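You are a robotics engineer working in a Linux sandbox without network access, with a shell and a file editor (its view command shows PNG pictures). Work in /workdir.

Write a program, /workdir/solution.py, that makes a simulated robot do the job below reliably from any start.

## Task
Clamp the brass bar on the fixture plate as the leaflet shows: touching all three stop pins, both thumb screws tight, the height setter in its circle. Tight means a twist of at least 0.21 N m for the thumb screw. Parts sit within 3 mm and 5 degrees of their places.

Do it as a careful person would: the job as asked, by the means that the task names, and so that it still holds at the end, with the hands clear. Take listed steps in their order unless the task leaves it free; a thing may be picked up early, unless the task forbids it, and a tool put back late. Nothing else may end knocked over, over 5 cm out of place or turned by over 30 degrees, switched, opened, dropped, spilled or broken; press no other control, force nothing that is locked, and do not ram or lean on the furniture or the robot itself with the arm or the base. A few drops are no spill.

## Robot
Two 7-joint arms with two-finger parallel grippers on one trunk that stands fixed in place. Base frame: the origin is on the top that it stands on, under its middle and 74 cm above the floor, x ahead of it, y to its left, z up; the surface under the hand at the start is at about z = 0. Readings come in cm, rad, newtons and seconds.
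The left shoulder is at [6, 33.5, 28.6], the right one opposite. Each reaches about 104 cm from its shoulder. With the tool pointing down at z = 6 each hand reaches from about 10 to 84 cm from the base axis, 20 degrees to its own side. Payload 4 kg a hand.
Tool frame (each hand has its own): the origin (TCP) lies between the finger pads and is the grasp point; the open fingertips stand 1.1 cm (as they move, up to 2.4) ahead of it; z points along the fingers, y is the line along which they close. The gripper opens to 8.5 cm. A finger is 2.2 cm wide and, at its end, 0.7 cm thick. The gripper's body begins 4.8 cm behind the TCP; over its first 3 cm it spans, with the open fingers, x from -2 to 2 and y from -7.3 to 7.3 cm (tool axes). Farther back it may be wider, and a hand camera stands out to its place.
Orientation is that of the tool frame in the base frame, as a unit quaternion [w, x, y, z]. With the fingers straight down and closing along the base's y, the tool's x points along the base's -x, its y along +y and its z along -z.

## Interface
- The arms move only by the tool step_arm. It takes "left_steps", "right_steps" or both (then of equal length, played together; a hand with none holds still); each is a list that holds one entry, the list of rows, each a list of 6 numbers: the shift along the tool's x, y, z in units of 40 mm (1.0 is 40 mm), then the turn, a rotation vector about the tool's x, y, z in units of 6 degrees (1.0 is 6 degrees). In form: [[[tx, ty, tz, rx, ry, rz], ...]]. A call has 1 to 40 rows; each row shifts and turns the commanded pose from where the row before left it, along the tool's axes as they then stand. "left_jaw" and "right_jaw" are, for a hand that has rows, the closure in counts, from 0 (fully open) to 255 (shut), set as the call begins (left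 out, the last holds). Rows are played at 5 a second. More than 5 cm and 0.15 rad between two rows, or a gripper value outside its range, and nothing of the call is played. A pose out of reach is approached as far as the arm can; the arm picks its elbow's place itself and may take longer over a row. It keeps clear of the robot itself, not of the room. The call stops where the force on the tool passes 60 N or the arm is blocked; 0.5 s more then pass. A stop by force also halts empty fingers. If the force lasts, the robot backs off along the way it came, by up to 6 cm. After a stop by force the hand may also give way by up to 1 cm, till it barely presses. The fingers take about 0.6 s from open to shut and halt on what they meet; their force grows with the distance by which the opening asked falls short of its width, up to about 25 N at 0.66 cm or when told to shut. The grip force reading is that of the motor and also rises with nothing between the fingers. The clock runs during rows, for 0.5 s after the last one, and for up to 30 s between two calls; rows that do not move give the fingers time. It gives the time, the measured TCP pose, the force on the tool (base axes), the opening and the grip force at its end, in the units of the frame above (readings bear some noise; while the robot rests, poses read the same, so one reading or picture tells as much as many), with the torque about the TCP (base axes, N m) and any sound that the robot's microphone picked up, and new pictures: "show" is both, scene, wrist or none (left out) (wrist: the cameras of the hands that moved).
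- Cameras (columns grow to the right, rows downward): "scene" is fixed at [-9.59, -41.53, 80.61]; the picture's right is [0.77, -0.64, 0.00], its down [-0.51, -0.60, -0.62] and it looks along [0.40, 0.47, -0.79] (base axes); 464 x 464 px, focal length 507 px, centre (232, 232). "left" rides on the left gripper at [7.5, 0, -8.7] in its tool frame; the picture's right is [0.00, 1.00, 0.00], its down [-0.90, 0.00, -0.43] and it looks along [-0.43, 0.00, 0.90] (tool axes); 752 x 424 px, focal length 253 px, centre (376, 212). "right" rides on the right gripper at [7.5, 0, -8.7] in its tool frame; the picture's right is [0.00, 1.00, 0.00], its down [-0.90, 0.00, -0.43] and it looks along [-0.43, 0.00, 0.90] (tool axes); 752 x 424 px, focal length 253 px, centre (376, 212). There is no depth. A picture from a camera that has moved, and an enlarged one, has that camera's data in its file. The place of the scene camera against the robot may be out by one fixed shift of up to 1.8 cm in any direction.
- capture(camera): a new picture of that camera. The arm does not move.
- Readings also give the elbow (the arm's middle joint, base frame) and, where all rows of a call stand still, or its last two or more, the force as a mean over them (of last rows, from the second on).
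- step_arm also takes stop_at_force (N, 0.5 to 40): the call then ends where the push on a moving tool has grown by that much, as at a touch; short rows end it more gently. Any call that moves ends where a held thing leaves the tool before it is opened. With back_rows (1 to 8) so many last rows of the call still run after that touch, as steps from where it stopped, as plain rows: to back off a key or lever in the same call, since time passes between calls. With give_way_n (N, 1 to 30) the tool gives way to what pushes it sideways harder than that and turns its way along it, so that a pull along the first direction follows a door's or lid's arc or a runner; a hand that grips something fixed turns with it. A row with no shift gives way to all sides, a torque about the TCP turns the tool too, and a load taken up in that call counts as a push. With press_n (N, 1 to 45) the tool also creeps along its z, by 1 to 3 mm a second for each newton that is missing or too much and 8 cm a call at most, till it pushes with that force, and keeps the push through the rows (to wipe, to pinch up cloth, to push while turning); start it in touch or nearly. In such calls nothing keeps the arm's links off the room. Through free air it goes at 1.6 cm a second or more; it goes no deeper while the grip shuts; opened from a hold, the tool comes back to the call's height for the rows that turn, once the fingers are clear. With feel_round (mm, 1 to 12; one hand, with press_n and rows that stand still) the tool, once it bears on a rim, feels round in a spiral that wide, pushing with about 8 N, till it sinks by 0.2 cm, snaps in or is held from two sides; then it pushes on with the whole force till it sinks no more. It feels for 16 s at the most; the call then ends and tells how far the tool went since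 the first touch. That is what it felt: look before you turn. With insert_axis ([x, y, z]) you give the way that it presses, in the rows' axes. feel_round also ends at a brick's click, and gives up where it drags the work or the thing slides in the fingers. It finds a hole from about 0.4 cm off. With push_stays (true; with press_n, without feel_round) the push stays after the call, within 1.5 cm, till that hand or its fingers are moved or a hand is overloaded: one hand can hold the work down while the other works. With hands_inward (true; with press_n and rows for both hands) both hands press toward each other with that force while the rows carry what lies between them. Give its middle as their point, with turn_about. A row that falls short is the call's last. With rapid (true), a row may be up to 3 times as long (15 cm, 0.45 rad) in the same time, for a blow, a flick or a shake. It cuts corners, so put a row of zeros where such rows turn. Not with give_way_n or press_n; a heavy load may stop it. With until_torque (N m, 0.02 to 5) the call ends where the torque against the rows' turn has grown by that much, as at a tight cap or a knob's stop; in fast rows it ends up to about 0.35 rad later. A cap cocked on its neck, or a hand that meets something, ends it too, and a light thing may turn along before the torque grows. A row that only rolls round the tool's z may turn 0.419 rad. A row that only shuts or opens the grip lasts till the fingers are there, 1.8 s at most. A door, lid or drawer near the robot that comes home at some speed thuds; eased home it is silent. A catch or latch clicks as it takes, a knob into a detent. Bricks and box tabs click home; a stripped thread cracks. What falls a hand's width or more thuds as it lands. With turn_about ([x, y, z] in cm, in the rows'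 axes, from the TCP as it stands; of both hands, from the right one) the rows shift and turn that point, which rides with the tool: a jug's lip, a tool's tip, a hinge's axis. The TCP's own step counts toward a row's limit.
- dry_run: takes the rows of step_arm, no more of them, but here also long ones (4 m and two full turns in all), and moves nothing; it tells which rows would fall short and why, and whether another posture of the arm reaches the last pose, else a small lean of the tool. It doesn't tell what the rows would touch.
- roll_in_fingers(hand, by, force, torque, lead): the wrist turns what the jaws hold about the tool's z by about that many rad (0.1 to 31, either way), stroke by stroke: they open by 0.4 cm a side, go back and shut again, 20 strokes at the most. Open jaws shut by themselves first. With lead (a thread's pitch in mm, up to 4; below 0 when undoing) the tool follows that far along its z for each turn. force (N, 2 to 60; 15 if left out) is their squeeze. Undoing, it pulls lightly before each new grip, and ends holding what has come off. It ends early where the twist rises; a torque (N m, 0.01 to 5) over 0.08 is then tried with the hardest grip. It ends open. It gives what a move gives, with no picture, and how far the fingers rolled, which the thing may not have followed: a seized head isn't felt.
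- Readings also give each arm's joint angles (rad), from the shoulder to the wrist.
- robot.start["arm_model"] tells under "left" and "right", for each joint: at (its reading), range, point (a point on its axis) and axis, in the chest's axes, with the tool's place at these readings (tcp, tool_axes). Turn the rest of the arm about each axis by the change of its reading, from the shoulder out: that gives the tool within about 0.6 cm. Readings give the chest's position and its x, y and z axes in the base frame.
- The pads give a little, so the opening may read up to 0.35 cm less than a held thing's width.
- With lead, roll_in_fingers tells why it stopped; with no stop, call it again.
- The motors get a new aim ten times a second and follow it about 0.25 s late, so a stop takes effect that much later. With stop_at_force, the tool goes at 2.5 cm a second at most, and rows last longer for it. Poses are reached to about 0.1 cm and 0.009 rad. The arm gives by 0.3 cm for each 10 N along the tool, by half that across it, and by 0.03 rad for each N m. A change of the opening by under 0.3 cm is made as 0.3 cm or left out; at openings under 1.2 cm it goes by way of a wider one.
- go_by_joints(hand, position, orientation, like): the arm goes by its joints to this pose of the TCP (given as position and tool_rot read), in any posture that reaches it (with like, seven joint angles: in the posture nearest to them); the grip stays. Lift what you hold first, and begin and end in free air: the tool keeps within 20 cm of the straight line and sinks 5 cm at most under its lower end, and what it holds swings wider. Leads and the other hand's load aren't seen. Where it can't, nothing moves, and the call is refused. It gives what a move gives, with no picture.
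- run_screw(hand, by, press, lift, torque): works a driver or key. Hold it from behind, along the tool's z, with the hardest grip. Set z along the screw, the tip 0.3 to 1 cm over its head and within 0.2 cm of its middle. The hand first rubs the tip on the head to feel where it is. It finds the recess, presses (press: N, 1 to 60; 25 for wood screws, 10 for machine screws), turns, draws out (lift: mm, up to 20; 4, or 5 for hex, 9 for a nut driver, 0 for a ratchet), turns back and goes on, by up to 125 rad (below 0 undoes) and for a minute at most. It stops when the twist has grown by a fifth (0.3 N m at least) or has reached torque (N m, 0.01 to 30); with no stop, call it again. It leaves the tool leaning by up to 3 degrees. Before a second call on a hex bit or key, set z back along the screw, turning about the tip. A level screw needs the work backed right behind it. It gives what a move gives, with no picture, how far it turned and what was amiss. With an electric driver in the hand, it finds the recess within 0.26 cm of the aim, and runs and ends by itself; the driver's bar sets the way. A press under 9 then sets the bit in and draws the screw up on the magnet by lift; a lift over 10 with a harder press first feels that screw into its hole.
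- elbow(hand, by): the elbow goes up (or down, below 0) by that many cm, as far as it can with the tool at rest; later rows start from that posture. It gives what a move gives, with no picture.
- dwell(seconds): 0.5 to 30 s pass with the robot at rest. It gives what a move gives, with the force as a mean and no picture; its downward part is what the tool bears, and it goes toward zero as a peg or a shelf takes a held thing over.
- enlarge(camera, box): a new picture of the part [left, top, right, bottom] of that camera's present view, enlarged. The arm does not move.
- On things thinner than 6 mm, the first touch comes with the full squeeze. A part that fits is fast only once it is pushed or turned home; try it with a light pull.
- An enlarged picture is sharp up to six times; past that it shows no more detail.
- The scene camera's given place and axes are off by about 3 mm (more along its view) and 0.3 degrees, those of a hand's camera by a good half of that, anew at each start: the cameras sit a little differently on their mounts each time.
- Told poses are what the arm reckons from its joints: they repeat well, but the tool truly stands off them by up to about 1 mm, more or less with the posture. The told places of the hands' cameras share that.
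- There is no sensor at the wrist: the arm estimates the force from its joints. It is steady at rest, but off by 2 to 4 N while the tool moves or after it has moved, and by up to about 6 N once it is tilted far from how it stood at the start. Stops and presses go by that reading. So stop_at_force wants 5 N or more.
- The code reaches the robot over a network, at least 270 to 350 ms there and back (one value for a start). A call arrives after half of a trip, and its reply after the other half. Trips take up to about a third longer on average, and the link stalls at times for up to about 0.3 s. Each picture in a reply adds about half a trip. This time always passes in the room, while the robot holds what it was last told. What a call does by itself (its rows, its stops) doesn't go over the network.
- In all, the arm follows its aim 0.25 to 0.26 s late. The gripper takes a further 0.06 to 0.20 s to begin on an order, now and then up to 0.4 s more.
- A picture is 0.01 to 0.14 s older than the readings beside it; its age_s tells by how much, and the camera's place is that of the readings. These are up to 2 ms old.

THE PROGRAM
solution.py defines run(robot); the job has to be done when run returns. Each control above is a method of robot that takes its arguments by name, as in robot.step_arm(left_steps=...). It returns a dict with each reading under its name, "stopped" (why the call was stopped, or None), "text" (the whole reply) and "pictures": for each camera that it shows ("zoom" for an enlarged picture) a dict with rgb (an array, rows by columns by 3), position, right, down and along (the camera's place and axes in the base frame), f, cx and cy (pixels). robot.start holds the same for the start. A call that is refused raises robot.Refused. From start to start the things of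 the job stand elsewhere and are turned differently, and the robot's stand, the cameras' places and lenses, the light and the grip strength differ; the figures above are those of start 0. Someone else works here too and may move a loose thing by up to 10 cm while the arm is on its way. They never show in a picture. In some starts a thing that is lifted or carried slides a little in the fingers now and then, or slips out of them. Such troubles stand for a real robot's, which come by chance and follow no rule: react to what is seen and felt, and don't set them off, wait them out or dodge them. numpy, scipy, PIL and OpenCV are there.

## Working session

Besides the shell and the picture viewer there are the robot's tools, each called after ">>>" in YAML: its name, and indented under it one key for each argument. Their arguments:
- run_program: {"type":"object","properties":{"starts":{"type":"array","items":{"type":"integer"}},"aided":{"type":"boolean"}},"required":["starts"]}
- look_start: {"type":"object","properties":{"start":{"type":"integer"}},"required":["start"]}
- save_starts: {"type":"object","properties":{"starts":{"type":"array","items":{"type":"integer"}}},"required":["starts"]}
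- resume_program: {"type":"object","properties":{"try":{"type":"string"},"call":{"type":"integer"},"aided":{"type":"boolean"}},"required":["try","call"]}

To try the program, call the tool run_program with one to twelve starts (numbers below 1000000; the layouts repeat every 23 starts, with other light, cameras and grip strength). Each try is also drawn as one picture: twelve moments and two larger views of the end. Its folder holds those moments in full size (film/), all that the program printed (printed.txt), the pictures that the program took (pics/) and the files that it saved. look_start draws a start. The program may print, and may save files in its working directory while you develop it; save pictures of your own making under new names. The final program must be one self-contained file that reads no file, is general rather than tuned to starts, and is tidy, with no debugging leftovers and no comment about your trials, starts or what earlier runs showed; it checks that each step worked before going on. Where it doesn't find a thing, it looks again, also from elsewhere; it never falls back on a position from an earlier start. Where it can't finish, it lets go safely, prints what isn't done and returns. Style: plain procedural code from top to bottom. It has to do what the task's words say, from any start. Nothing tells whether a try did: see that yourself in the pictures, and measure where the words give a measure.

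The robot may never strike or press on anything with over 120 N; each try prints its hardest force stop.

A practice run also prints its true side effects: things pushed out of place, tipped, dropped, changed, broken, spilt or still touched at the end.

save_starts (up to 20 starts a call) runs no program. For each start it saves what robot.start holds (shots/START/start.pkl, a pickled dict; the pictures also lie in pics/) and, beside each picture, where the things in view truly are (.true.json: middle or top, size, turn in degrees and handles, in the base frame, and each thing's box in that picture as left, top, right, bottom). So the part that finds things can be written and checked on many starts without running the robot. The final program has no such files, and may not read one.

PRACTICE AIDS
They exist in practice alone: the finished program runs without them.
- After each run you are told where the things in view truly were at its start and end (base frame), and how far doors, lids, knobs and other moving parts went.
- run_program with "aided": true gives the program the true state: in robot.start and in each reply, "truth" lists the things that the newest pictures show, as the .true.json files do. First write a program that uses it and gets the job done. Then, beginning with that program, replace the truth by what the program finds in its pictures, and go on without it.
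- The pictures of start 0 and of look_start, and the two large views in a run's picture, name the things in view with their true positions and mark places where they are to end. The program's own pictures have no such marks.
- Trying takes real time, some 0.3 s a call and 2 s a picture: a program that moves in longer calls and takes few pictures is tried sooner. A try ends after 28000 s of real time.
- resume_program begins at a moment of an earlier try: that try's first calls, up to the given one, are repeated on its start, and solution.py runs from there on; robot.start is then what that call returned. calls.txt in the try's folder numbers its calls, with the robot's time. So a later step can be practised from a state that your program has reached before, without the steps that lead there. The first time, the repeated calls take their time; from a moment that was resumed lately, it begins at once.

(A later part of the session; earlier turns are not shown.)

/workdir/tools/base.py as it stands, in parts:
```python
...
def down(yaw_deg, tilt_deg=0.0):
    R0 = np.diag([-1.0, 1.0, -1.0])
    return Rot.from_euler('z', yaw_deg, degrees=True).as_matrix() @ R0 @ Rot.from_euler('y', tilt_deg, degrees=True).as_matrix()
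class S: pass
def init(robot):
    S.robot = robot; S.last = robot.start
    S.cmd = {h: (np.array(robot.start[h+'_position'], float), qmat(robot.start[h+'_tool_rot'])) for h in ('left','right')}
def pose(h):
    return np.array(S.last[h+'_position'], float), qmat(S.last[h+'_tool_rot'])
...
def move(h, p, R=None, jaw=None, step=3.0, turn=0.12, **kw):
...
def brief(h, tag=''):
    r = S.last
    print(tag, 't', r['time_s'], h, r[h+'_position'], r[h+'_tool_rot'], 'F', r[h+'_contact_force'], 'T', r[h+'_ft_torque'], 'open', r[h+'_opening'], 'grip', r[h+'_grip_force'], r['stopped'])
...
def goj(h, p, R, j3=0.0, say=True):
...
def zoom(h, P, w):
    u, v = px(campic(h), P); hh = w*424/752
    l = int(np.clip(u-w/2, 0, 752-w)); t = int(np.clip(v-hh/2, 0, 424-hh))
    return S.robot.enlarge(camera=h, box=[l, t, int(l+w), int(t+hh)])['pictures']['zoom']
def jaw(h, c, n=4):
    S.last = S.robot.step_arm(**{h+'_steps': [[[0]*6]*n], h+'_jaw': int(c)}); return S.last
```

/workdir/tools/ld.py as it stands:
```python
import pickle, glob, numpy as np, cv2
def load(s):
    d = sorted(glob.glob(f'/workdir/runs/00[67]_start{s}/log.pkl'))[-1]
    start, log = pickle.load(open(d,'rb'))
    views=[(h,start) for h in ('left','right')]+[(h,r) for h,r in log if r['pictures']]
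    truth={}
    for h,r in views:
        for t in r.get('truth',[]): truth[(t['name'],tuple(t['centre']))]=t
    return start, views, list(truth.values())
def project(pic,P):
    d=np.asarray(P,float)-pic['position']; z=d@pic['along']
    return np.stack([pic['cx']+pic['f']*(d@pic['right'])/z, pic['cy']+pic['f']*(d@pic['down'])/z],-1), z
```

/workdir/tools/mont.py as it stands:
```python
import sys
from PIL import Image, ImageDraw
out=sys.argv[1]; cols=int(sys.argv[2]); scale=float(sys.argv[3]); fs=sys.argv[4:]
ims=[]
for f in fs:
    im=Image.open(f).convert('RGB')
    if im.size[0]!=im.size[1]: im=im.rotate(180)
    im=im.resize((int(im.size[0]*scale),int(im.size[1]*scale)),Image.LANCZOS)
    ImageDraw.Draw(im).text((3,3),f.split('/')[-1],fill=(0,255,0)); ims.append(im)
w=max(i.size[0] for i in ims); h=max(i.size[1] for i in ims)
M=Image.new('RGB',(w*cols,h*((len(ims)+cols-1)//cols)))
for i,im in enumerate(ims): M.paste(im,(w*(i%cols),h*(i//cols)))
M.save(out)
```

View /workdir/view/m0.png

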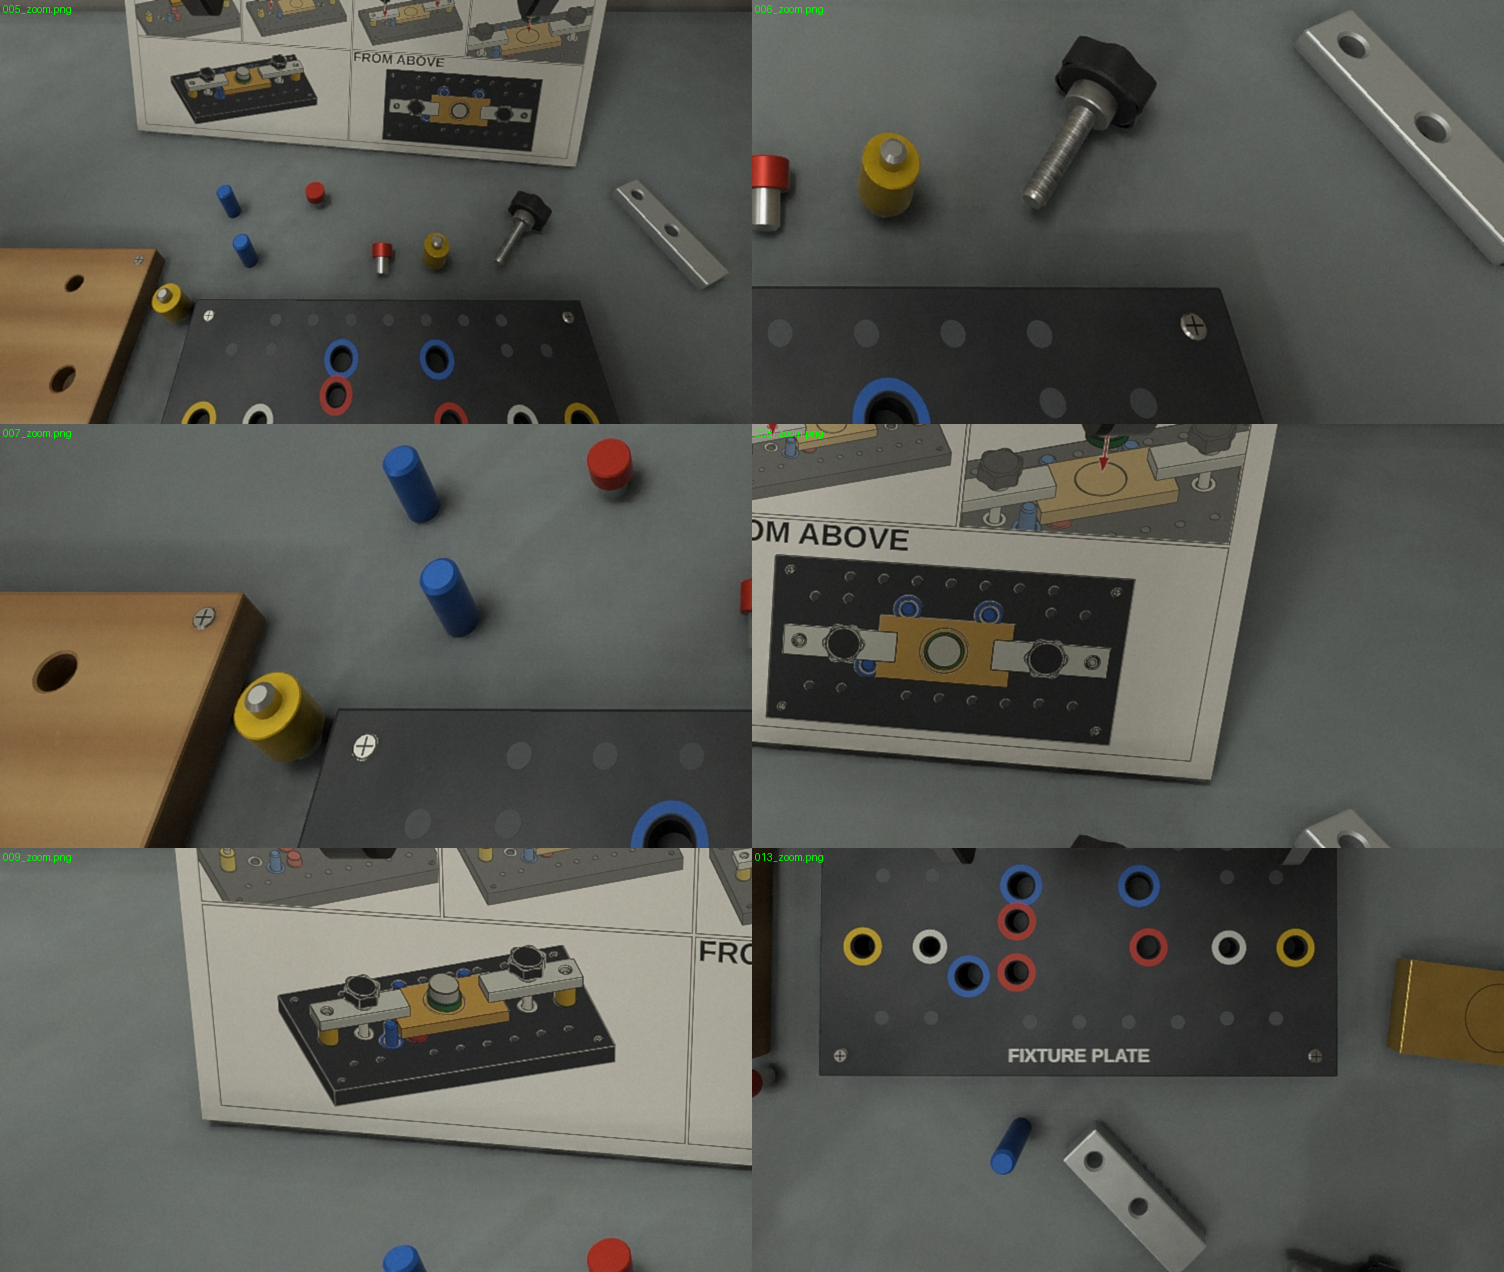

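View /workdir/view/m1.png

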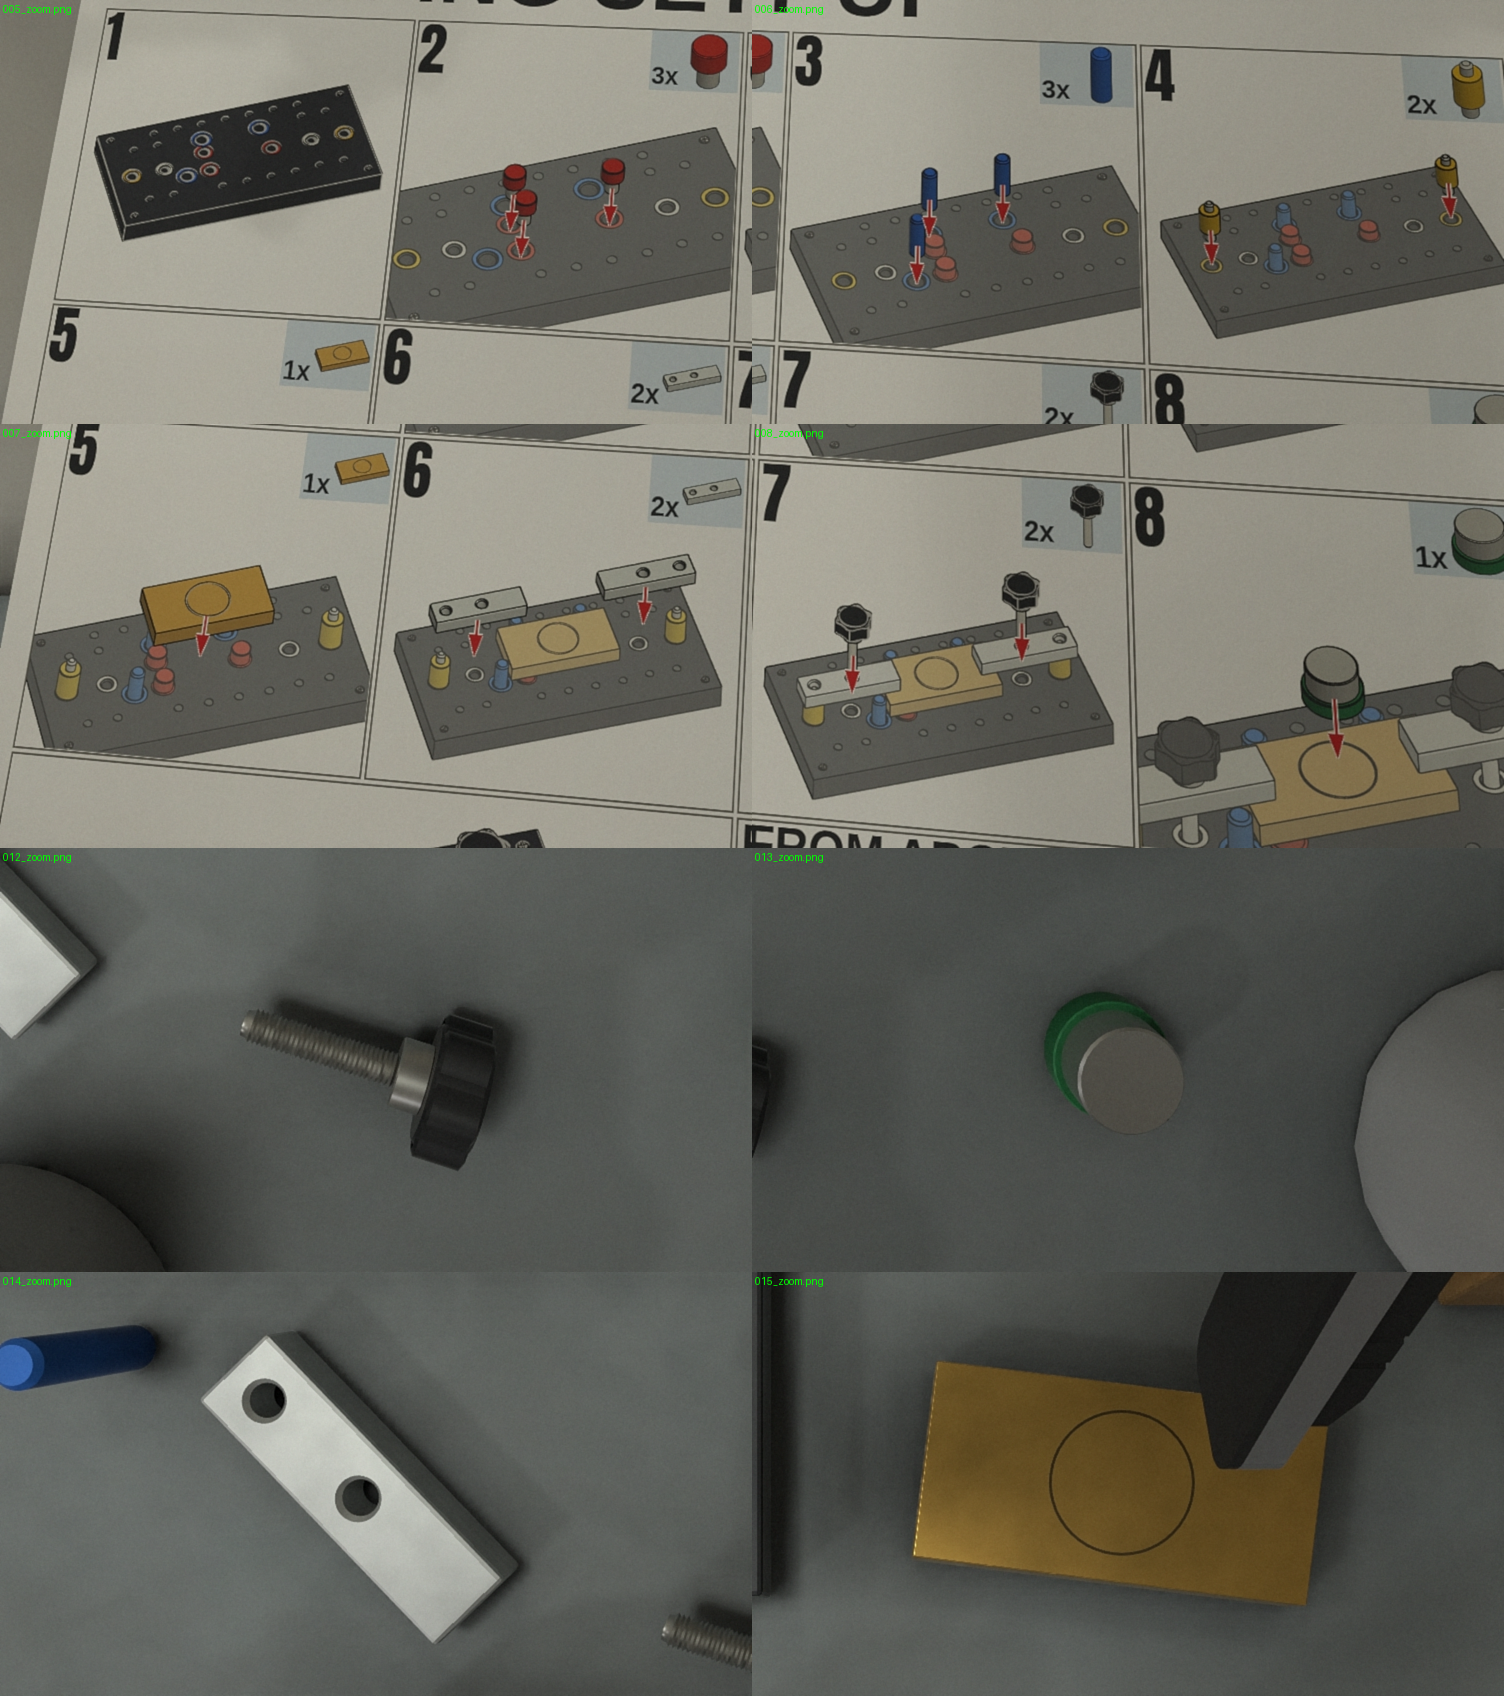

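```bash
cd /workdir; cat > exp1.py <<'E'
def tip(w): return 1.1+np.sqrt(5.75**2-(w/2-.57)**2)-4.4
def cnt(w): return int(np.clip((8.51-w)/0.0335,0,255))
def tr(name):
    return [(t['centre'],t['yaw'],t['tilt']) for t in S.last.get('truth',[]) if name in t['name']]
def look(h):
    S.last=S.robot.step_arm(**{h+'_steps':[[[0]*6]]},show='wrist'); return S.last
def pick(h,xy,ztip,yaw,w,wo):
    R=down(yaw); z=ztip+tip(w)
    goj(h,np.array([*xy,z+7]),R,say=False); jaw(h,cnt(wo),1)
    move(h,[*xy,z],R,step=2.0); brief(h,'down')
    jaw(h,255,1); brief(h,'shut')
    move(h,[*xy,z+8],R,step=2.0,show='wrist'); brief(h,'up')
    zoom(h,pose(h)[0]+[0,0,-2.5],200)
def put(h,xy,ztip,yaw,w,wo,depth):
    R=down(yaw); z=ztip+tip(w)
    goj(h,np.array([*xy,z+depth+4]),R,say=False)
    move(h,[*xy,z+depth+0.4],R,step=2.0,show='wrist'); brief(h,'above')
    zoom(h,pose(h)[0]+[0,0,-2.5],200)
    move(h,[*xy,z-0.3],R,step=0.15,stop_at_force=6); brief(h,'in want z %.2f'%z)
    if pose(h)[0][2]>z+0.3:
        S.last=S.robot.step_arm(**{h+'_steps':[[[0]*6]*3]},press_n=8,feel_round=3); brief(h,'feel'); print(S.last['text'][:400])
    jaw(h,cnt(wo),1); brief(h,'open')
    p=pose(h)[0]
    move(h,p+[0,0,7],R,step=2.0,show='wrist')
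    zoom(h,np.array([*xy,2.5]),200)
def run(robot):
    init(robot)
    C=np.array([25.9,3.9])
    goj('right',np.array([30,-45,30.]),down(0))
    h='left'
    pick(h,[40.9,9.9],1.3,0,1.6,3.5); put(h,C+[1.3,3.2],2.1,0,1.6,2.6,1.2); print(tr('button'))
    pick(h,[18.8,21.4],1.3,0,1.6,3.5); put(h,C+[-1.3+0.12,3.2],2.1,0,1.6,2.6,1.2); print(tr('button'))
    pick(h,[35.9,14.6],2.6,0,1.2,3.0); put(h,C+[3.125,-3],3.0,0,1.2,2.2,1.6); print(tr('pin'))
    pick(h,[40.0,16.9],2.6,0,1.2,3.0); put(h,C+[3.125,3+0.25],3.0,0,1.2,2.2,1.6); print(tr('pin'))
    pick(h,[35.8,0.5],2.0,0,1.8,3.5); put(h,C+[0,11],2.8,0,1.8,2.8,1.2); print(tr('post'))
E
cat tools/base.py exp1.py > solution.py
```

```text
(no output)
```

>>> run_program:
  starts: [0]
  aided: true

```text
start 0: the program ran to its end; ended at 132 s after 68 calls; force stops 0; side effects: none; picture: runs/011_start0/film.png
truly, at the start (base frame, cm): rest button middle [18.8, 21.4, 1.1], turned 131.0 degrees; stop pin middle [15.9, 7.4, 1.8], turned 129.0 degrees; rest button middle [35.8, 4.4, 0.7], turned 79.0 degrees; stop pin middle [35.9, 14.6, 1.8], turned 34.0 degrees; rest button middle [40.9, 9.9, 1.1], turned 30.0 degrees; stop pin middle [40.0, 16.9, 1.8], turned 1.0 degrees; brass bar middle [22.3, -18.2, 0.6], turned -97.0 degrees; heel post middle [32.2, 18.6, 2.1], turned -118.0 degrees; clamp strap middle [12.5, 1.1, 0.6], turned 44.0 degrees; heel post middle [35.8, 0.5, 2.1], turned 142.0 degrees; clamp strap middle [38.2, -18.5, 0.6], turned 23.0 degrees; height setter middle [8.5, -21.8, 1.0], turned 27.0 degrees; thumb screw middle [37.6, -6.1, 1.6], turned 140.0 degrees; thumb screw middle [8.3, -9.8, 1.6], turned 72.0 degrees; clamping leaflet middle [55.9, 6.6, 13.3], turned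 -96.0 degrees
truly, at the end (base frame, cm): rest button middle [18.8, 21.4, 1.1], turned 131.0 degrees; stop pin middle [15.9, 7.4, 1.8], turned 129.0 degrees; rest button middle [35.8, 4.4, 0.7], turned 79.0 degrees; stop pin middle [29.1, 1.0, 2.3], turned 35.0 degrees; rest button middle [27.3, 7.2, 1.9], turned 31.0 degrees; stop pin middle [29.1, 7.0, 2.3], turned 1.0 degrees; brass bar middle [22.3, -18.2, 0.6], turned -97.0 degrees; heel post middle [32.2, 18.6, 2.1], turned -118.0 degrees; clamp strap middle [12.5, 1.1, 0.6], turned 44.0 degrees; heel post middle [26.0, 15.0, 2.9], turned 142.0 degrees; clamp strap middle [38.2, -18.5, 0.6], turned 23.0 degrees; height setter middle [8.5, -21.8, 1.0], turned 27.0 degrees; thumb screw middle [37.6, -6.1, 1.6], turned 140.0 degrees; thumb screw middle [8.3, -9.8, 1.6], turned 72.0 degrees; clamping leaflet middle [55.9, 6.6, 13.3], turned -96.0 degrees
29.0, 0), ([29.1, 1.0, 2.3], 35.0, 0), ([40.0, 16.9, 1.8], 1.0, 0), ([55.9, 6.6, 13.3], -96.0, 0)]
down t 94.2 left [40.01, 16.87, 4.98] [-0.001, 0.001, 1.0, 0.0] F [1.4, -0.6, -0.2] T [0.17, 0.18, 0.09] open 3.08 grip 0.2 None
shut t 95.8 left [40.01, 16.87, 5.03] [0.0, 0.0, 1.0, 0.0] F [1.4, -0.6, 0.2] T [0.17, 0.16, 0.11] open 1.22 grip 24.5 None
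up t 97.7 left [39.98, 16.93, 13.0] [-0.001, 0.0, 1.0, 0.0] F [1.5, -0.6, -1.5] T [0.21, 0.21, 0.04] open 1.22 grip 24.8 None
above t 102.2 left [29.07, 7.2, 7.39] [0.0, 0.001, 1.0, 0.0] F [1.1, 0.8, 0.2] T [-0.07, 0.12, 0.18] open 1.22 grip 25.0 None
stopped stopped in row 15 (left hand): the force on the tool changed by as much as was asked; the commanded pose now lies on the row's line, as far along as the tool got
in want z 5.45 t 106.9 left [29.15, 7.07, 5.51] [0.002, 0.001, 1.0, -0.005] F [2.4, -2.0, -0.5] T [0.04, 0.06, 0.18] open 1.22 grip 25.3 stopped in row 15 (left hand): the force on the tool changed by as much as was asked; the commanded pose now lies on the row's line, as far along as the tool got
open t 108.4 left [29.1, 7.22, 5.51] [0.002, -0.003, 1.0, 0.002] F [0.7, -0.1, -0.5] T [0.08, 0.16, 0.15] open 2.28 grip 0.1 None
[([15.9, 7.4, 1.8], 129.0, 0), ([29.1, 1.0, 2.3], 35.0, 0), ([29.1, 7.0, 2.3], 1.0, 0), ([55.9, 6.6, 13.3], -96.0, 0)]
down t 115.8 left [35.85, 0.47, 4.41] [-0.002, -0.003, 1.0, -0.001] F [0.3, -0.3, 0.1] T [0.07, 0.13, 0.1] open 3.57 grip 0.1 None
shut t 117.3 left [35.83, 0.48, 4.44] [-0.002, -0.003, 1.0, -0.001] F [0.2, -0.2, 0.2] T [0.03, 0.15, 0.18] open 1.75 grip 24.7 None
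up t 119.2 left [35.74, 0.45, 12.45] [0.0, 0.0, 1.0, -0.001] F [0.4, -1.7, -1.1] T [0.25, 0.02, 0.06] open 1.75 grip 24.6 None
above t 123.8 left [25.93, 14.86, 6.87] [0.0, 0.0, 1.0, 0.0] F [0.6, -0.2, -0.6] T [0.13, 0.15, 0.23] open 1.75 grip 25.2 None
stopped stopped in row 13 (left hand): the force on the tool changed by as much as was asked; the commanded pose now lies on the row's line, as far along as the tool got
in want z 5.24 t 128.1 left [25.96, 14.99, 5.23] [0.002, 0.0, 1.0, 0.002] F [1.0, -0.1, -0.9] T [0.2, 0.2, 0.16] open 1.75 grip 25.1 stopped in row 13 (left hand): the force on the tool changed by as much as was asked; the commanded pose now lies on the row's line, as far along as the tool got
open t 129.4 left [25.93, 14.92, 5.22] [-0.001, 0.0, 1.0, -0.002] F [0.7, -0.2, -1.5] T [0.08, 0.26, 0.12] open 2.89 grip 0.1 None
[([32.2, 18.6, 2.1], -118.0, 0), ([26.0, 15.0, 2.9], 142.0, 0)]
```

```bash
cd /workdir; cut -c1-220 runs/011_start0/printed.txt | sed 's/stopped in row.*//' | head -32; ls runs/011_start0/pics/*zoom.png | wc -l; python3 tools/mont.py view/m0.png 3 0.66 runs/011_start0/pics/*zoom.png
```

```text
right dt 15.8 dq 5.19 qerr 0.03 perr [ 0.03 -0.01 -0.04] rerr 0.0063 None
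down t 22.2 left [40.84, 9.93, 3.71] [0.001, 0.001, 1.0, -0.001] F [1.1, 0.1, -0.4] T [0.03, 0.1, 0.16] open 3.57 grip 0.1 None
shut t 23.7 left [40.91, 9.9, 3.74] [0.001, 0.001, 1.0, -0.001] F [1.0, 0.0, -1.1] T [0.2, 0.21, 0.11] open 1.56 grip 24.8 None
up t 25.6 left [40.81, 9.91, 11.77] [0.002, -0.004, 1.0, -0.002] F [-0.7, -0.3, -1.5] T [0.08, -0.11, 0.03] open 1.56 grip 24.6 None
above t 29.6 left [27.18, 7.09, 6.04] [-0.002, 0.001, 1.0, 0.003] F [0.6, 0.0, -0.5] T [0.03, 0.08, 0.04] open 1.56 grip 25.3 None
stopped 
in want z 4.55 t 32.6 left [27.27, 7.11, 5.6] [-0.002, 0.001, 1.0, 0.002] F [1.1, 0.2, 0.2] T [0.13, 0.15, 0.12] open 1.56 grip 25.0 
feel t 36.3 left [27.3, 7.23, 4.53] [-0.001, 0.001, 1.0, 0.001] F [1.0, 0.7, 0.3] T [-0.07, 0.0, 0.14] open 1.56 grip 24.7 
time_s: 36.3
left_position: [27.3, 7.23, 4.53]
left_tool_rot: [-0.001, 0.001, 1.0, 0.001]
left_contact_force: [1.0, 0.7, 0.3]
left_mean force: [1.9, 1.8, 4.91]
left_ft_torque: [-0.07, 0.0, 0.14]
left_opening: 1.56
left_grip_force: 24.7
left_joint angles: [0.85, 0.543, -0.035, 2.213, 0.049, 0.387, 2.218]
left_elbow: [20.8, 16.99, 64.6]
right_position: [30.04, -45.01, 29.95]
right_tool_rot: [0.001, 
open t 37.6 left [27.29, 7.23, 4.52] [-0.001, 0.001, 1.0, 0.001] F [0.5, 0.4, -0.2] T [-0.04, 0.0, 0.17] open 2.7 grip 0.0 None
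[([18.8, 21.4, 1.1], 131.0, 0), ([35.8, 4.4, 0.7], 79.0, 75), ([27.3, 7.2, 1.9], 31.0, 0)]
refused [18.8        21.4        10.74539816] [0.74 0.11 0.   2.62 0.   0.42 2.41] it found no way there; nothing moved
down t 44.4 left [21.68, 16.66, 6.34] [0.0, 0.0, 1.0, 0.001] F [1.0, -0.4, 0.1] T [0.2, 0.1, 0.12] open 3.57 grip 0.2 None
shut t 45.9 left [21.68, 16.63, 6.31] [0.001, 0.0, 1.0, -0.001] F [1.1, -0.4, -0.3] T [0.18, 0.15, 0.23] open 0.0 grip 20.6 None
up t 50.5 left [20.71, 18.32, 8.45] [0.0, 0.001, 1.0, 0.0] F [0.6, -0.8, 0.0] T [0.14, 0.05, 0.15] open 0.0 grip 19.9 None
above t 57.4 left [24.66, 7.12, 6.05] [0.002, 0.001, 1.0, 0.0] F [0.5, -0.1, -0.5] T [0.1, 0.07, 0.12] open 0.0 grip 20.2 None
in want z 4.55 t 61.7 left [24.68, 7.1, 4.39] [0.0, -0.003, 1.0, -0.002] F [0.6, 0.1, 2.8] T [0.07, 0.11, 0.18] open 0.0 grip 20.6 None
open t 63.3 left [24.72, 7.04, 4.4] [0.0, -0.002, 1.0, -0.002] F [0.5, -1.7, 2.1] T [0.14, 0.13, 0.13] open 2.58 grip 0.1 None
[([18.8, 21.4, 1.1], 131.0, 0), ([35.8, 4.4, 0.7], 79.0, 75), ([27.3, 7.2, 1.9], 31.0, 0)]
down t 71.0 left [35.85, 14.63, 5.04] [0.001, 0.003, 1.0, 0.002] F [0.5, -1.4, -0.3] T [0.2, 0.1, 0.17] open 3.0 grip 0.2 None
shut t 72.5 left [35.86, 14.65, 5.02] [0.001, 0.002, 1.0, 0.002] F [0.4, -1.6, -0.3] T [0.25, 0.11, 0.19] open 1.18 grip 24.4 None
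15
```

View /workdir/view/m0.png

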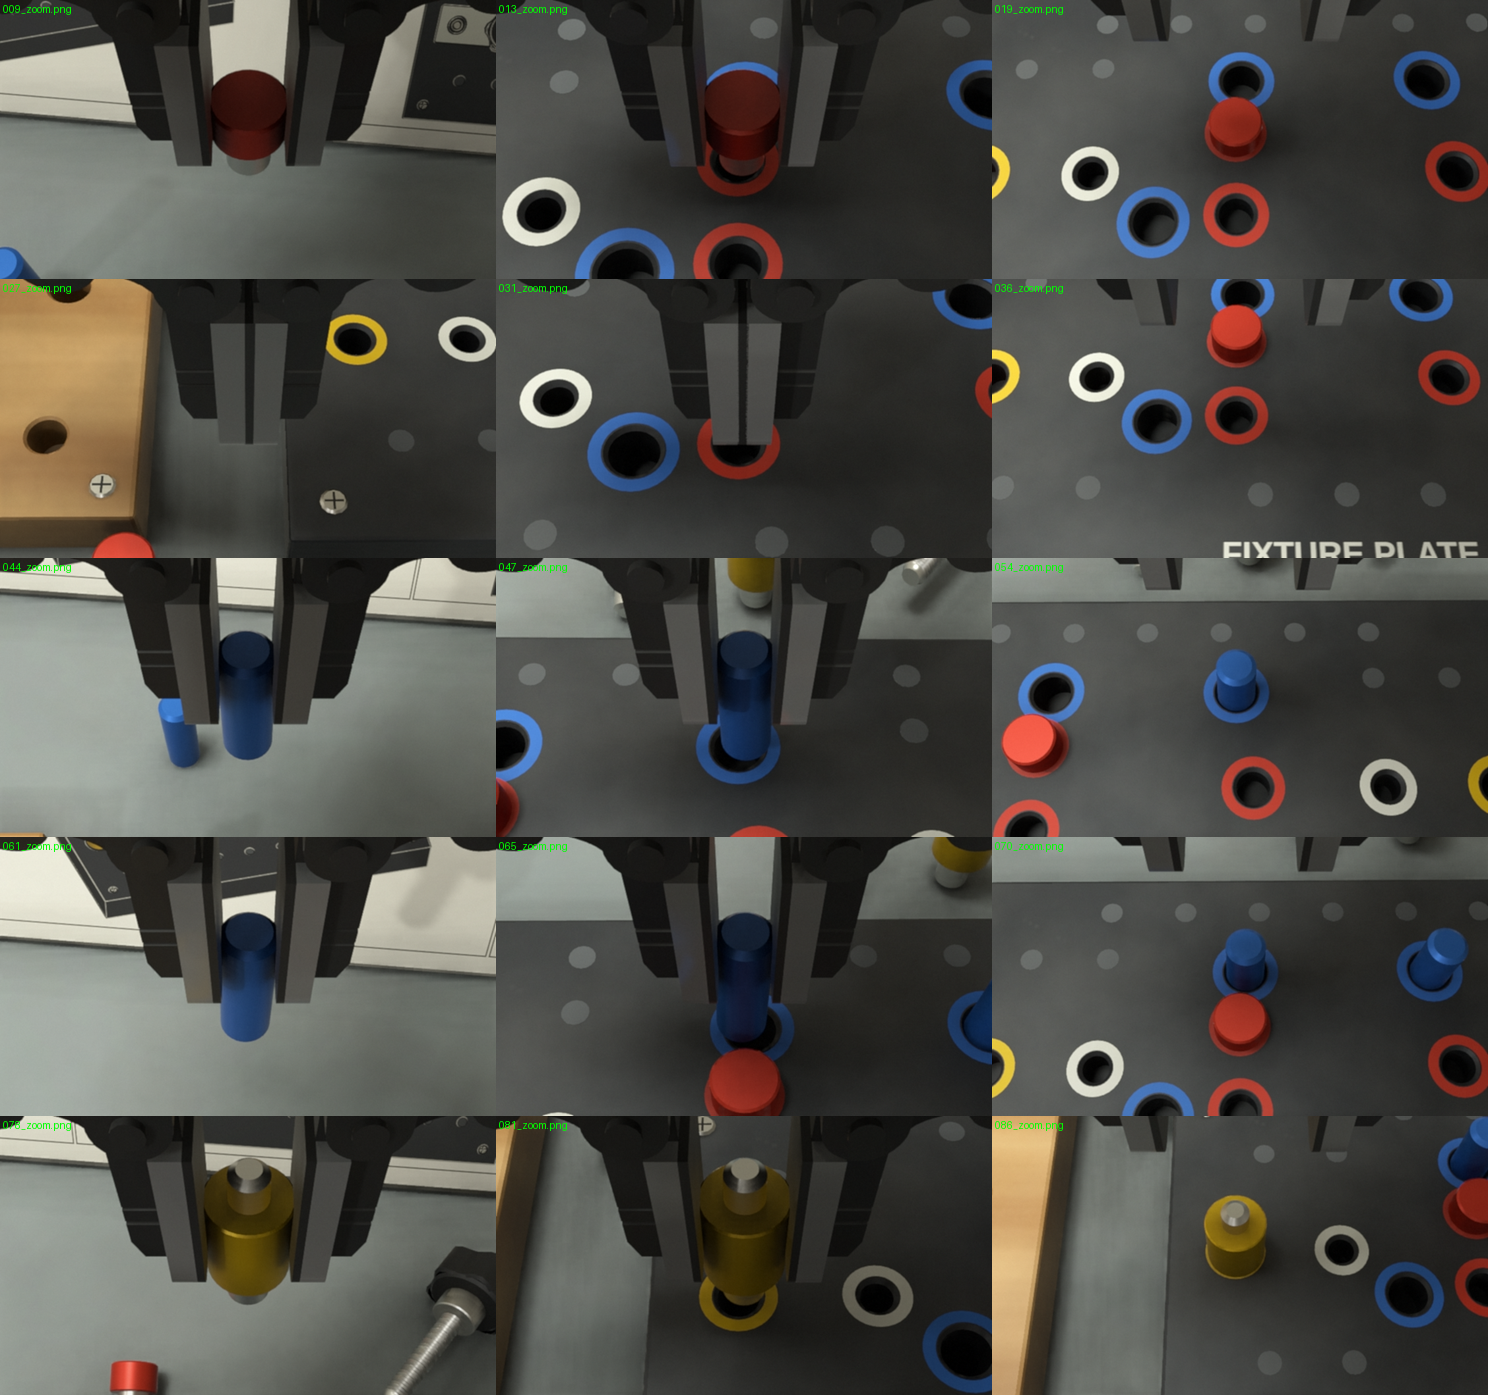

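```bash
cd /workdir
cat > tools/ortho.py <<'E'
import sys; sys.path.insert(0,'/workdir/tools')
from ld import *
def ortho(pics,z=0,res=0.2,xr=(-15,75),yr=(-75,75)):
    X,Y=np.meshgrid(np.arange(xr[1],xr[0],-res),np.arange(yr[1],yr[0],-res),indexing='ij')
    P=np.stack([X,Y,np.full_like(X,z)],-1)
    best=np.full(X.shape,1e9); out=np.zeros(X.shape+(3,),np.uint8)
    for pic in pics:
        uv,d=project(pic,P)
        u,v=uv[...,0].astype(np.float32),uv[...,1].astype(np.float32)
        ok=(d>1)&(u>0)&(u<751)&(v>0)&((v<240)|((abs(u-376)<75)&(v<360)))
        im=cv2.remap(pic['rgb'],u-.5,v-.5,cv2.INTER_LINEAR)
        c=np.hypot(X-pic['position'][0],Y-pic['position'][1])
        m=ok&(c<best); out[m]=im[m]; best[m]=c[m]
    return out
if __name__=='__main__':
    ims=[]
    for s in sys.argv[1:]:
        start,views,truth=load(int(s))
        pics=[r['pictures'][h] for h,r in views]
        im=ortho(pics).copy()
        for x in range(-10,71,10): cv2.putText(im,str(x),(0,int((75-x)/.2)),0,.35,(0,255,0))
        for y in range(-70,71,10): cv2.putText(im,str(y),(int((75-y)/.2)-8,10),0,.35,(0,255,0))
        ims.append(im)
    if len(ims)%2: ims.append(ims[0]*0)
    cv2.imwrite('/workdir/view/a.png',np.vstack([np.hstack(ims[i:i+2]) for i in range(0,len(ims),2)])[...,::-1])
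E
python3 tools/ortho.py 0 1 7 9
```

```text
(no output)
```

View /workdir/view/a.png

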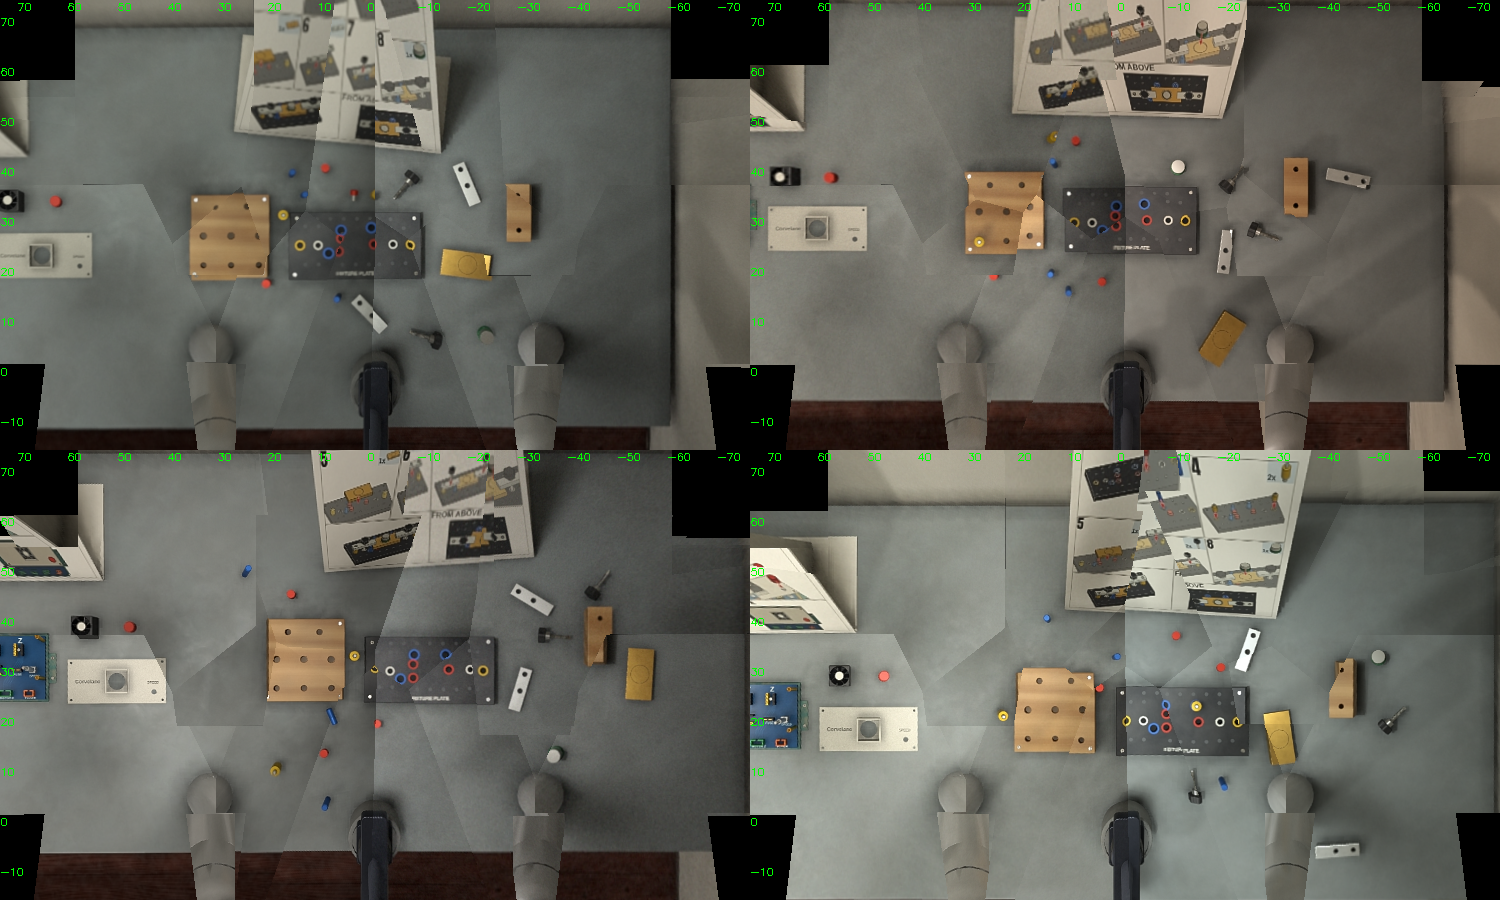

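```bash
cd /workdir; cat > exp_lib.py <<'E'
def tip(w): return 1.1+np.sqrt(5.75**2-(w/2-.57)**2)-4.4
def cnt(w): return int(np.clip((8.51-w)/0.0335,0,255))
def RR(psi,t=0):
    p,t=np.radians([psi,t]); x=np.array([np.cos(t)*np.cos(p),np.cos(t)*np.sin(p),np.sin(t)]); z=np.array([np.sin(t)*np.cos(p),np.sin(t)*np.sin(p),-np.cos(t)])
    return np.stack([x,np.cross(z,x),z],1)
def tr(name):
    return [(t['centre'],t['yaw'],t['tilt']) for t in S.last.get('truth',[]) if name in t['name'].split()]
def b(h,tag):
    r=S.last; print(tag,r['time_s'],r[h+'_position'],'F',r[h+'_contact_force'],'w',r[h+'_opening'],(r['stopped'] or '')[:70])
def look(h):
    S.last=S.robot.step_arm(**{h+'_steps':[[[0]*6]]},show='wrist'); return S.last
UP=np.array([0,0,1.])
def pick(h,T,R,w,wo,z=False):
    P=np.array(T,float)-tip(w)*R[:,2]
    assert goj(h,P+7*UP,R,say=False); jaw(h,cnt(wo),1)
    move(h,P,R,step=2.0); jaw(h,255,1); b(h,'shut')
    move(h,P+8*UP,R,step=2.0,show='wrist' if z else 'none')
    if z: zoom(h,pose(h)[0]+2.5*R[:,2],300)
def put(h,T,R,w,wo,depth,z=False,feel=True):
    P=np.array(T,float)-tip(w)*R[:,2]
    assert goj(h,P+(depth+5)*UP,R,say=False)
    move(h,P+(depth+.4)*UP,R,step=2.0,show='wrist' if z else 'none')
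    if z: zoom(h,pose(h)[0]+2.5*R[:,2],300)
    move(h,P-.3*UP,R,step=0.15,stop_at_force=6); b(h,'in want z %.2f'%P[2])
    if feel and pose(h)[0][2]>P[2]+0.3:
        S.last=S.robot.step_arm(**{h+'_steps':[[[0]*6]*3]},press_n=8,feel_round=3,insert_axis=[float(v) for v in -R.T@UP]); b(h,'feel')
    jaw(h,cnt(wo),1)
    p=pose(h)[0]
    move(h,p+7*UP,R,step=2.0,show='wrist')
    if z: zoom(h,np.array(T),300)
def park(h):
    goj(h,np.array([30,45 if h=='left' else -42,25.]),RR(90 if h=='left' else 0),say=False)
C=np.array([26.0,4.0,0])
E
cat > exp1.py <<'E'
def run(robot):
    init(robot)
    park('right'); h='left'; R=RR(90); R0=RR(0)
    pick(h,[40.9,9.9,1.3],R,1.6,3.5); put(h,C+[1.3,3.2,2.1],R0,1.6,2.6,1.2)
    # lying button: head centre about (36.4,4.4)
    pick(h,[36.2,4.4,0.2],R0,1.6,3.5,True); put(h,[40,8,0.2],RR(90),1.6,3.5,0.2,True,False); print(tr('button'))
    # now a = -y ; head centre (40,8.2)
    Rt=RR(-90,50)
    pick(h,np.array([40,8.3,0.2])+1.1*Rt[:,0],Rt,1.6,3.5,True)
    Rp=RR(60,-40)
    put(h,np.array([40,8,1.8])+0.6*np.array([.5,.866,0])*-1+1.1*Rp[:,0],Rp,1.6,3.5,0.3,True,False); print(tr('button'))
    c=[t[0] for t in tr('button') if t[0][0]>37][0]
    pick(h,[c[0],c[1],1.3],R,1.6,3.5); put(h,C+[0,-3.5,2.1],R0,1.6,2.6,1.2)
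    park('left'); h='right'
    pick(h,[18.8,21.4,1.3],R0,1.6,3.0); put(h,C+[-1.3,3.2,2.1],R0,1.6,2.6,1.2)
    park('right'); h='left'
    pick(h,[35.9,14.6,2.6],R,1.2,3.0); put(h,C+[3.125,-3,3.1],R0,1.2,2.2,1.5)
    pick(h,[40.0,16.9,2.6],R,1.2,3.0); put(h,C+[3.125,3,3.1],R0,1.2,2.2,1.5)
    pick(h,[15.9,7.4,2.6],R0,1.2,3.0); put(h,C+[-1.5,5.625,3.1],R,1.2,2.2,1.5)
    pick(h,[35.8,0.5,2.3],R0,1.8,3.5); put(h,C+[0,-11,3.1],R0,1.8,2.8,1.2)
    pick(h,[32.2,18.6,2.4],R,1.8,3.5); put(h,C+[0,11,3.2],R0,1.8,2.8,1.2)
    print(tr('button'),tr('pin'),tr('post'))
    park('left')
E
cat tools/base.py exp_lib.py exp1.py > solution.py
```

```text
(no output)
```

>>> run_program:
  starts: [0]
  aided: true

```text
start 0: the program crashed; ended at 88 s after 31 calls; force stops 0; side effects: fixture rest is still touched; picture: runs/012_start0/film.png
truly, at the start (base frame, cm): rest button middle [18.8, 21.4, 1.1], turned 131.0 degrees; stop pin middle [15.9, 7.4, 1.8], turned 129.0 degrees; rest button middle [35.8, 4.4, 0.7], turned 79.0 degrees; stop pin middle [35.9, 14.6, 1.8], turned 34.0 degrees; rest button middle [40.9, 9.9, 1.1], turned 30.0 degrees; stop pin middle [40.0, 16.9, 1.8], turned 1.0 degrees; brass bar middle [22.3, -18.2, 0.6], turned -97.0 degrees; heel post middle [32.2, 18.6, 2.1], turned -118.0 degrees; clamp strap middle [12.5, 1.1, 0.6], turned 44.0 degrees; heel post middle [35.8, 0.5, 2.1], turned 142.0 degrees; clamp strap middle [38.2, -18.5, 0.6], turned 23.0 degrees; height setter middle [8.5, -21.8, 1.0], turned 27.0 degrees; thumb screw middle [37.6, -6.1, 1.6], turned 140.0 degrees; thumb screw middle [8.3, -9.8, 1.6], turned 72.0 degrees; clamping leaflet middle [55.9, 6.6, 13.3], turned -96.0 degrees
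truly, at the end (base frame, cm): rest button middle [18.8, 21.4, 1.1], turned 131.0 degrees; stop pin middle [15.9, 7.4, 1.8], turned 129.0 degrees; rest button middle [39.8, 7.7, 8.7], turned 170.0 degrees; stop pin middle [35.9, 14.6, 1.8], turned 34.0 degrees; rest button middle [27.3, 7.2, 1.9], turned -58.0 degrees; stop pin middle [40.0, 16.9, 1.8], turned 1.0 degrees; brass bar middle [22.3, -18.2, 0.6], turned -97.0 degrees; heel post middle [32.2, 18.6, 2.1], turned -118.0 degrees; clamp strap middle [12.5, 1.1, 0.6], turned 44.0 degrees; heel post middle [35.2, -2.6, 0.9], turned 167.0 degrees; clamp strap middle [38.2, -18.5, 0.6], turned 23.0 degrees; height setter middle [8.5, -21.8, 1.0], turned 27.0 degrees; thumb screw middle [37.9, -9.5, 1.1], turned -72.0 degrees; thumb screw middle [8.3, -9.8, 1.6], turned 72.0 degrees; clamping leaflet middle [55.9, 6.6, 13.3], turned -96.0 degrees
shut 26.9 [40.93, 9.94, 3.75] F [-0.4, 0.1, 0.2] w 1.56 
stopped stopped in row 13 (left hand): the force on the tool changed by as much as was asked; the commanded pose now lies on the row's line, as far along as the tool got
in want z 4.55 38.4 [27.36, 7.23, 4.53] F [0.7, -0.7, 0.4] w 1.56 stopped in row 13 (left hand): the force on the tool changed by as muc
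shut 48.1 [36.15, 4.45, 2.68] F [1.1, -0.2, -0.3] w 1.56 
stopped stopped in row 6 (left hand): the force on the tool changed by as much as was asked; the commanded pose now lies on the row's line, as far along as the tool got
in want z 2.65 60.5 [40.02, 7.93, 2.69] F [0.3, -0.1, -0.2] w 1.56 stopped in row 6 (left hand): the force on the tool changed by as much
[([18.8, 21.4, 1.1], 131.0, 0), ([39.9, 7.7, 0.7], 170.0, 75), ([27.3, 7.2, 1.9], -58.0, 0)]
shut 84.7 [40.01, 9.5, 2.63] F [0.8, 1.7, -0.6] w 1.56 
refused [40.90726026  9.57143611  8.2662173 ] [ 0.14  0.77  0.    1.84 -0.78  1.01 -0.6 ] it found no way there; nothing moved
Traceback (most recent call last):
  File "solution.py", line 118, in run
    put(h,np.array([40,8,1.8])+0.6*np.array([.5,.866,0])*-1+1.1*Rp[:,0],Rp,1.6,3.5,0.3,True,False); print(tr('button'))
    ~~~^^^^^^^^^^^^^^^^^^^^^^^^^^^^^^^^^^^^^^^^^^^^^^^^^^^^^^^^^^^^^^^^^^^^^^^^^^^^^^^^^^^^^^^^^^^
  File "solution.py", line 95, in put
    assert goj(h,P+(depth+5)*UP,R,say=False)
           ~~~^^^^^^^^^^^^^^^^^^^^^^^^^^^^^^
AssertionError
```

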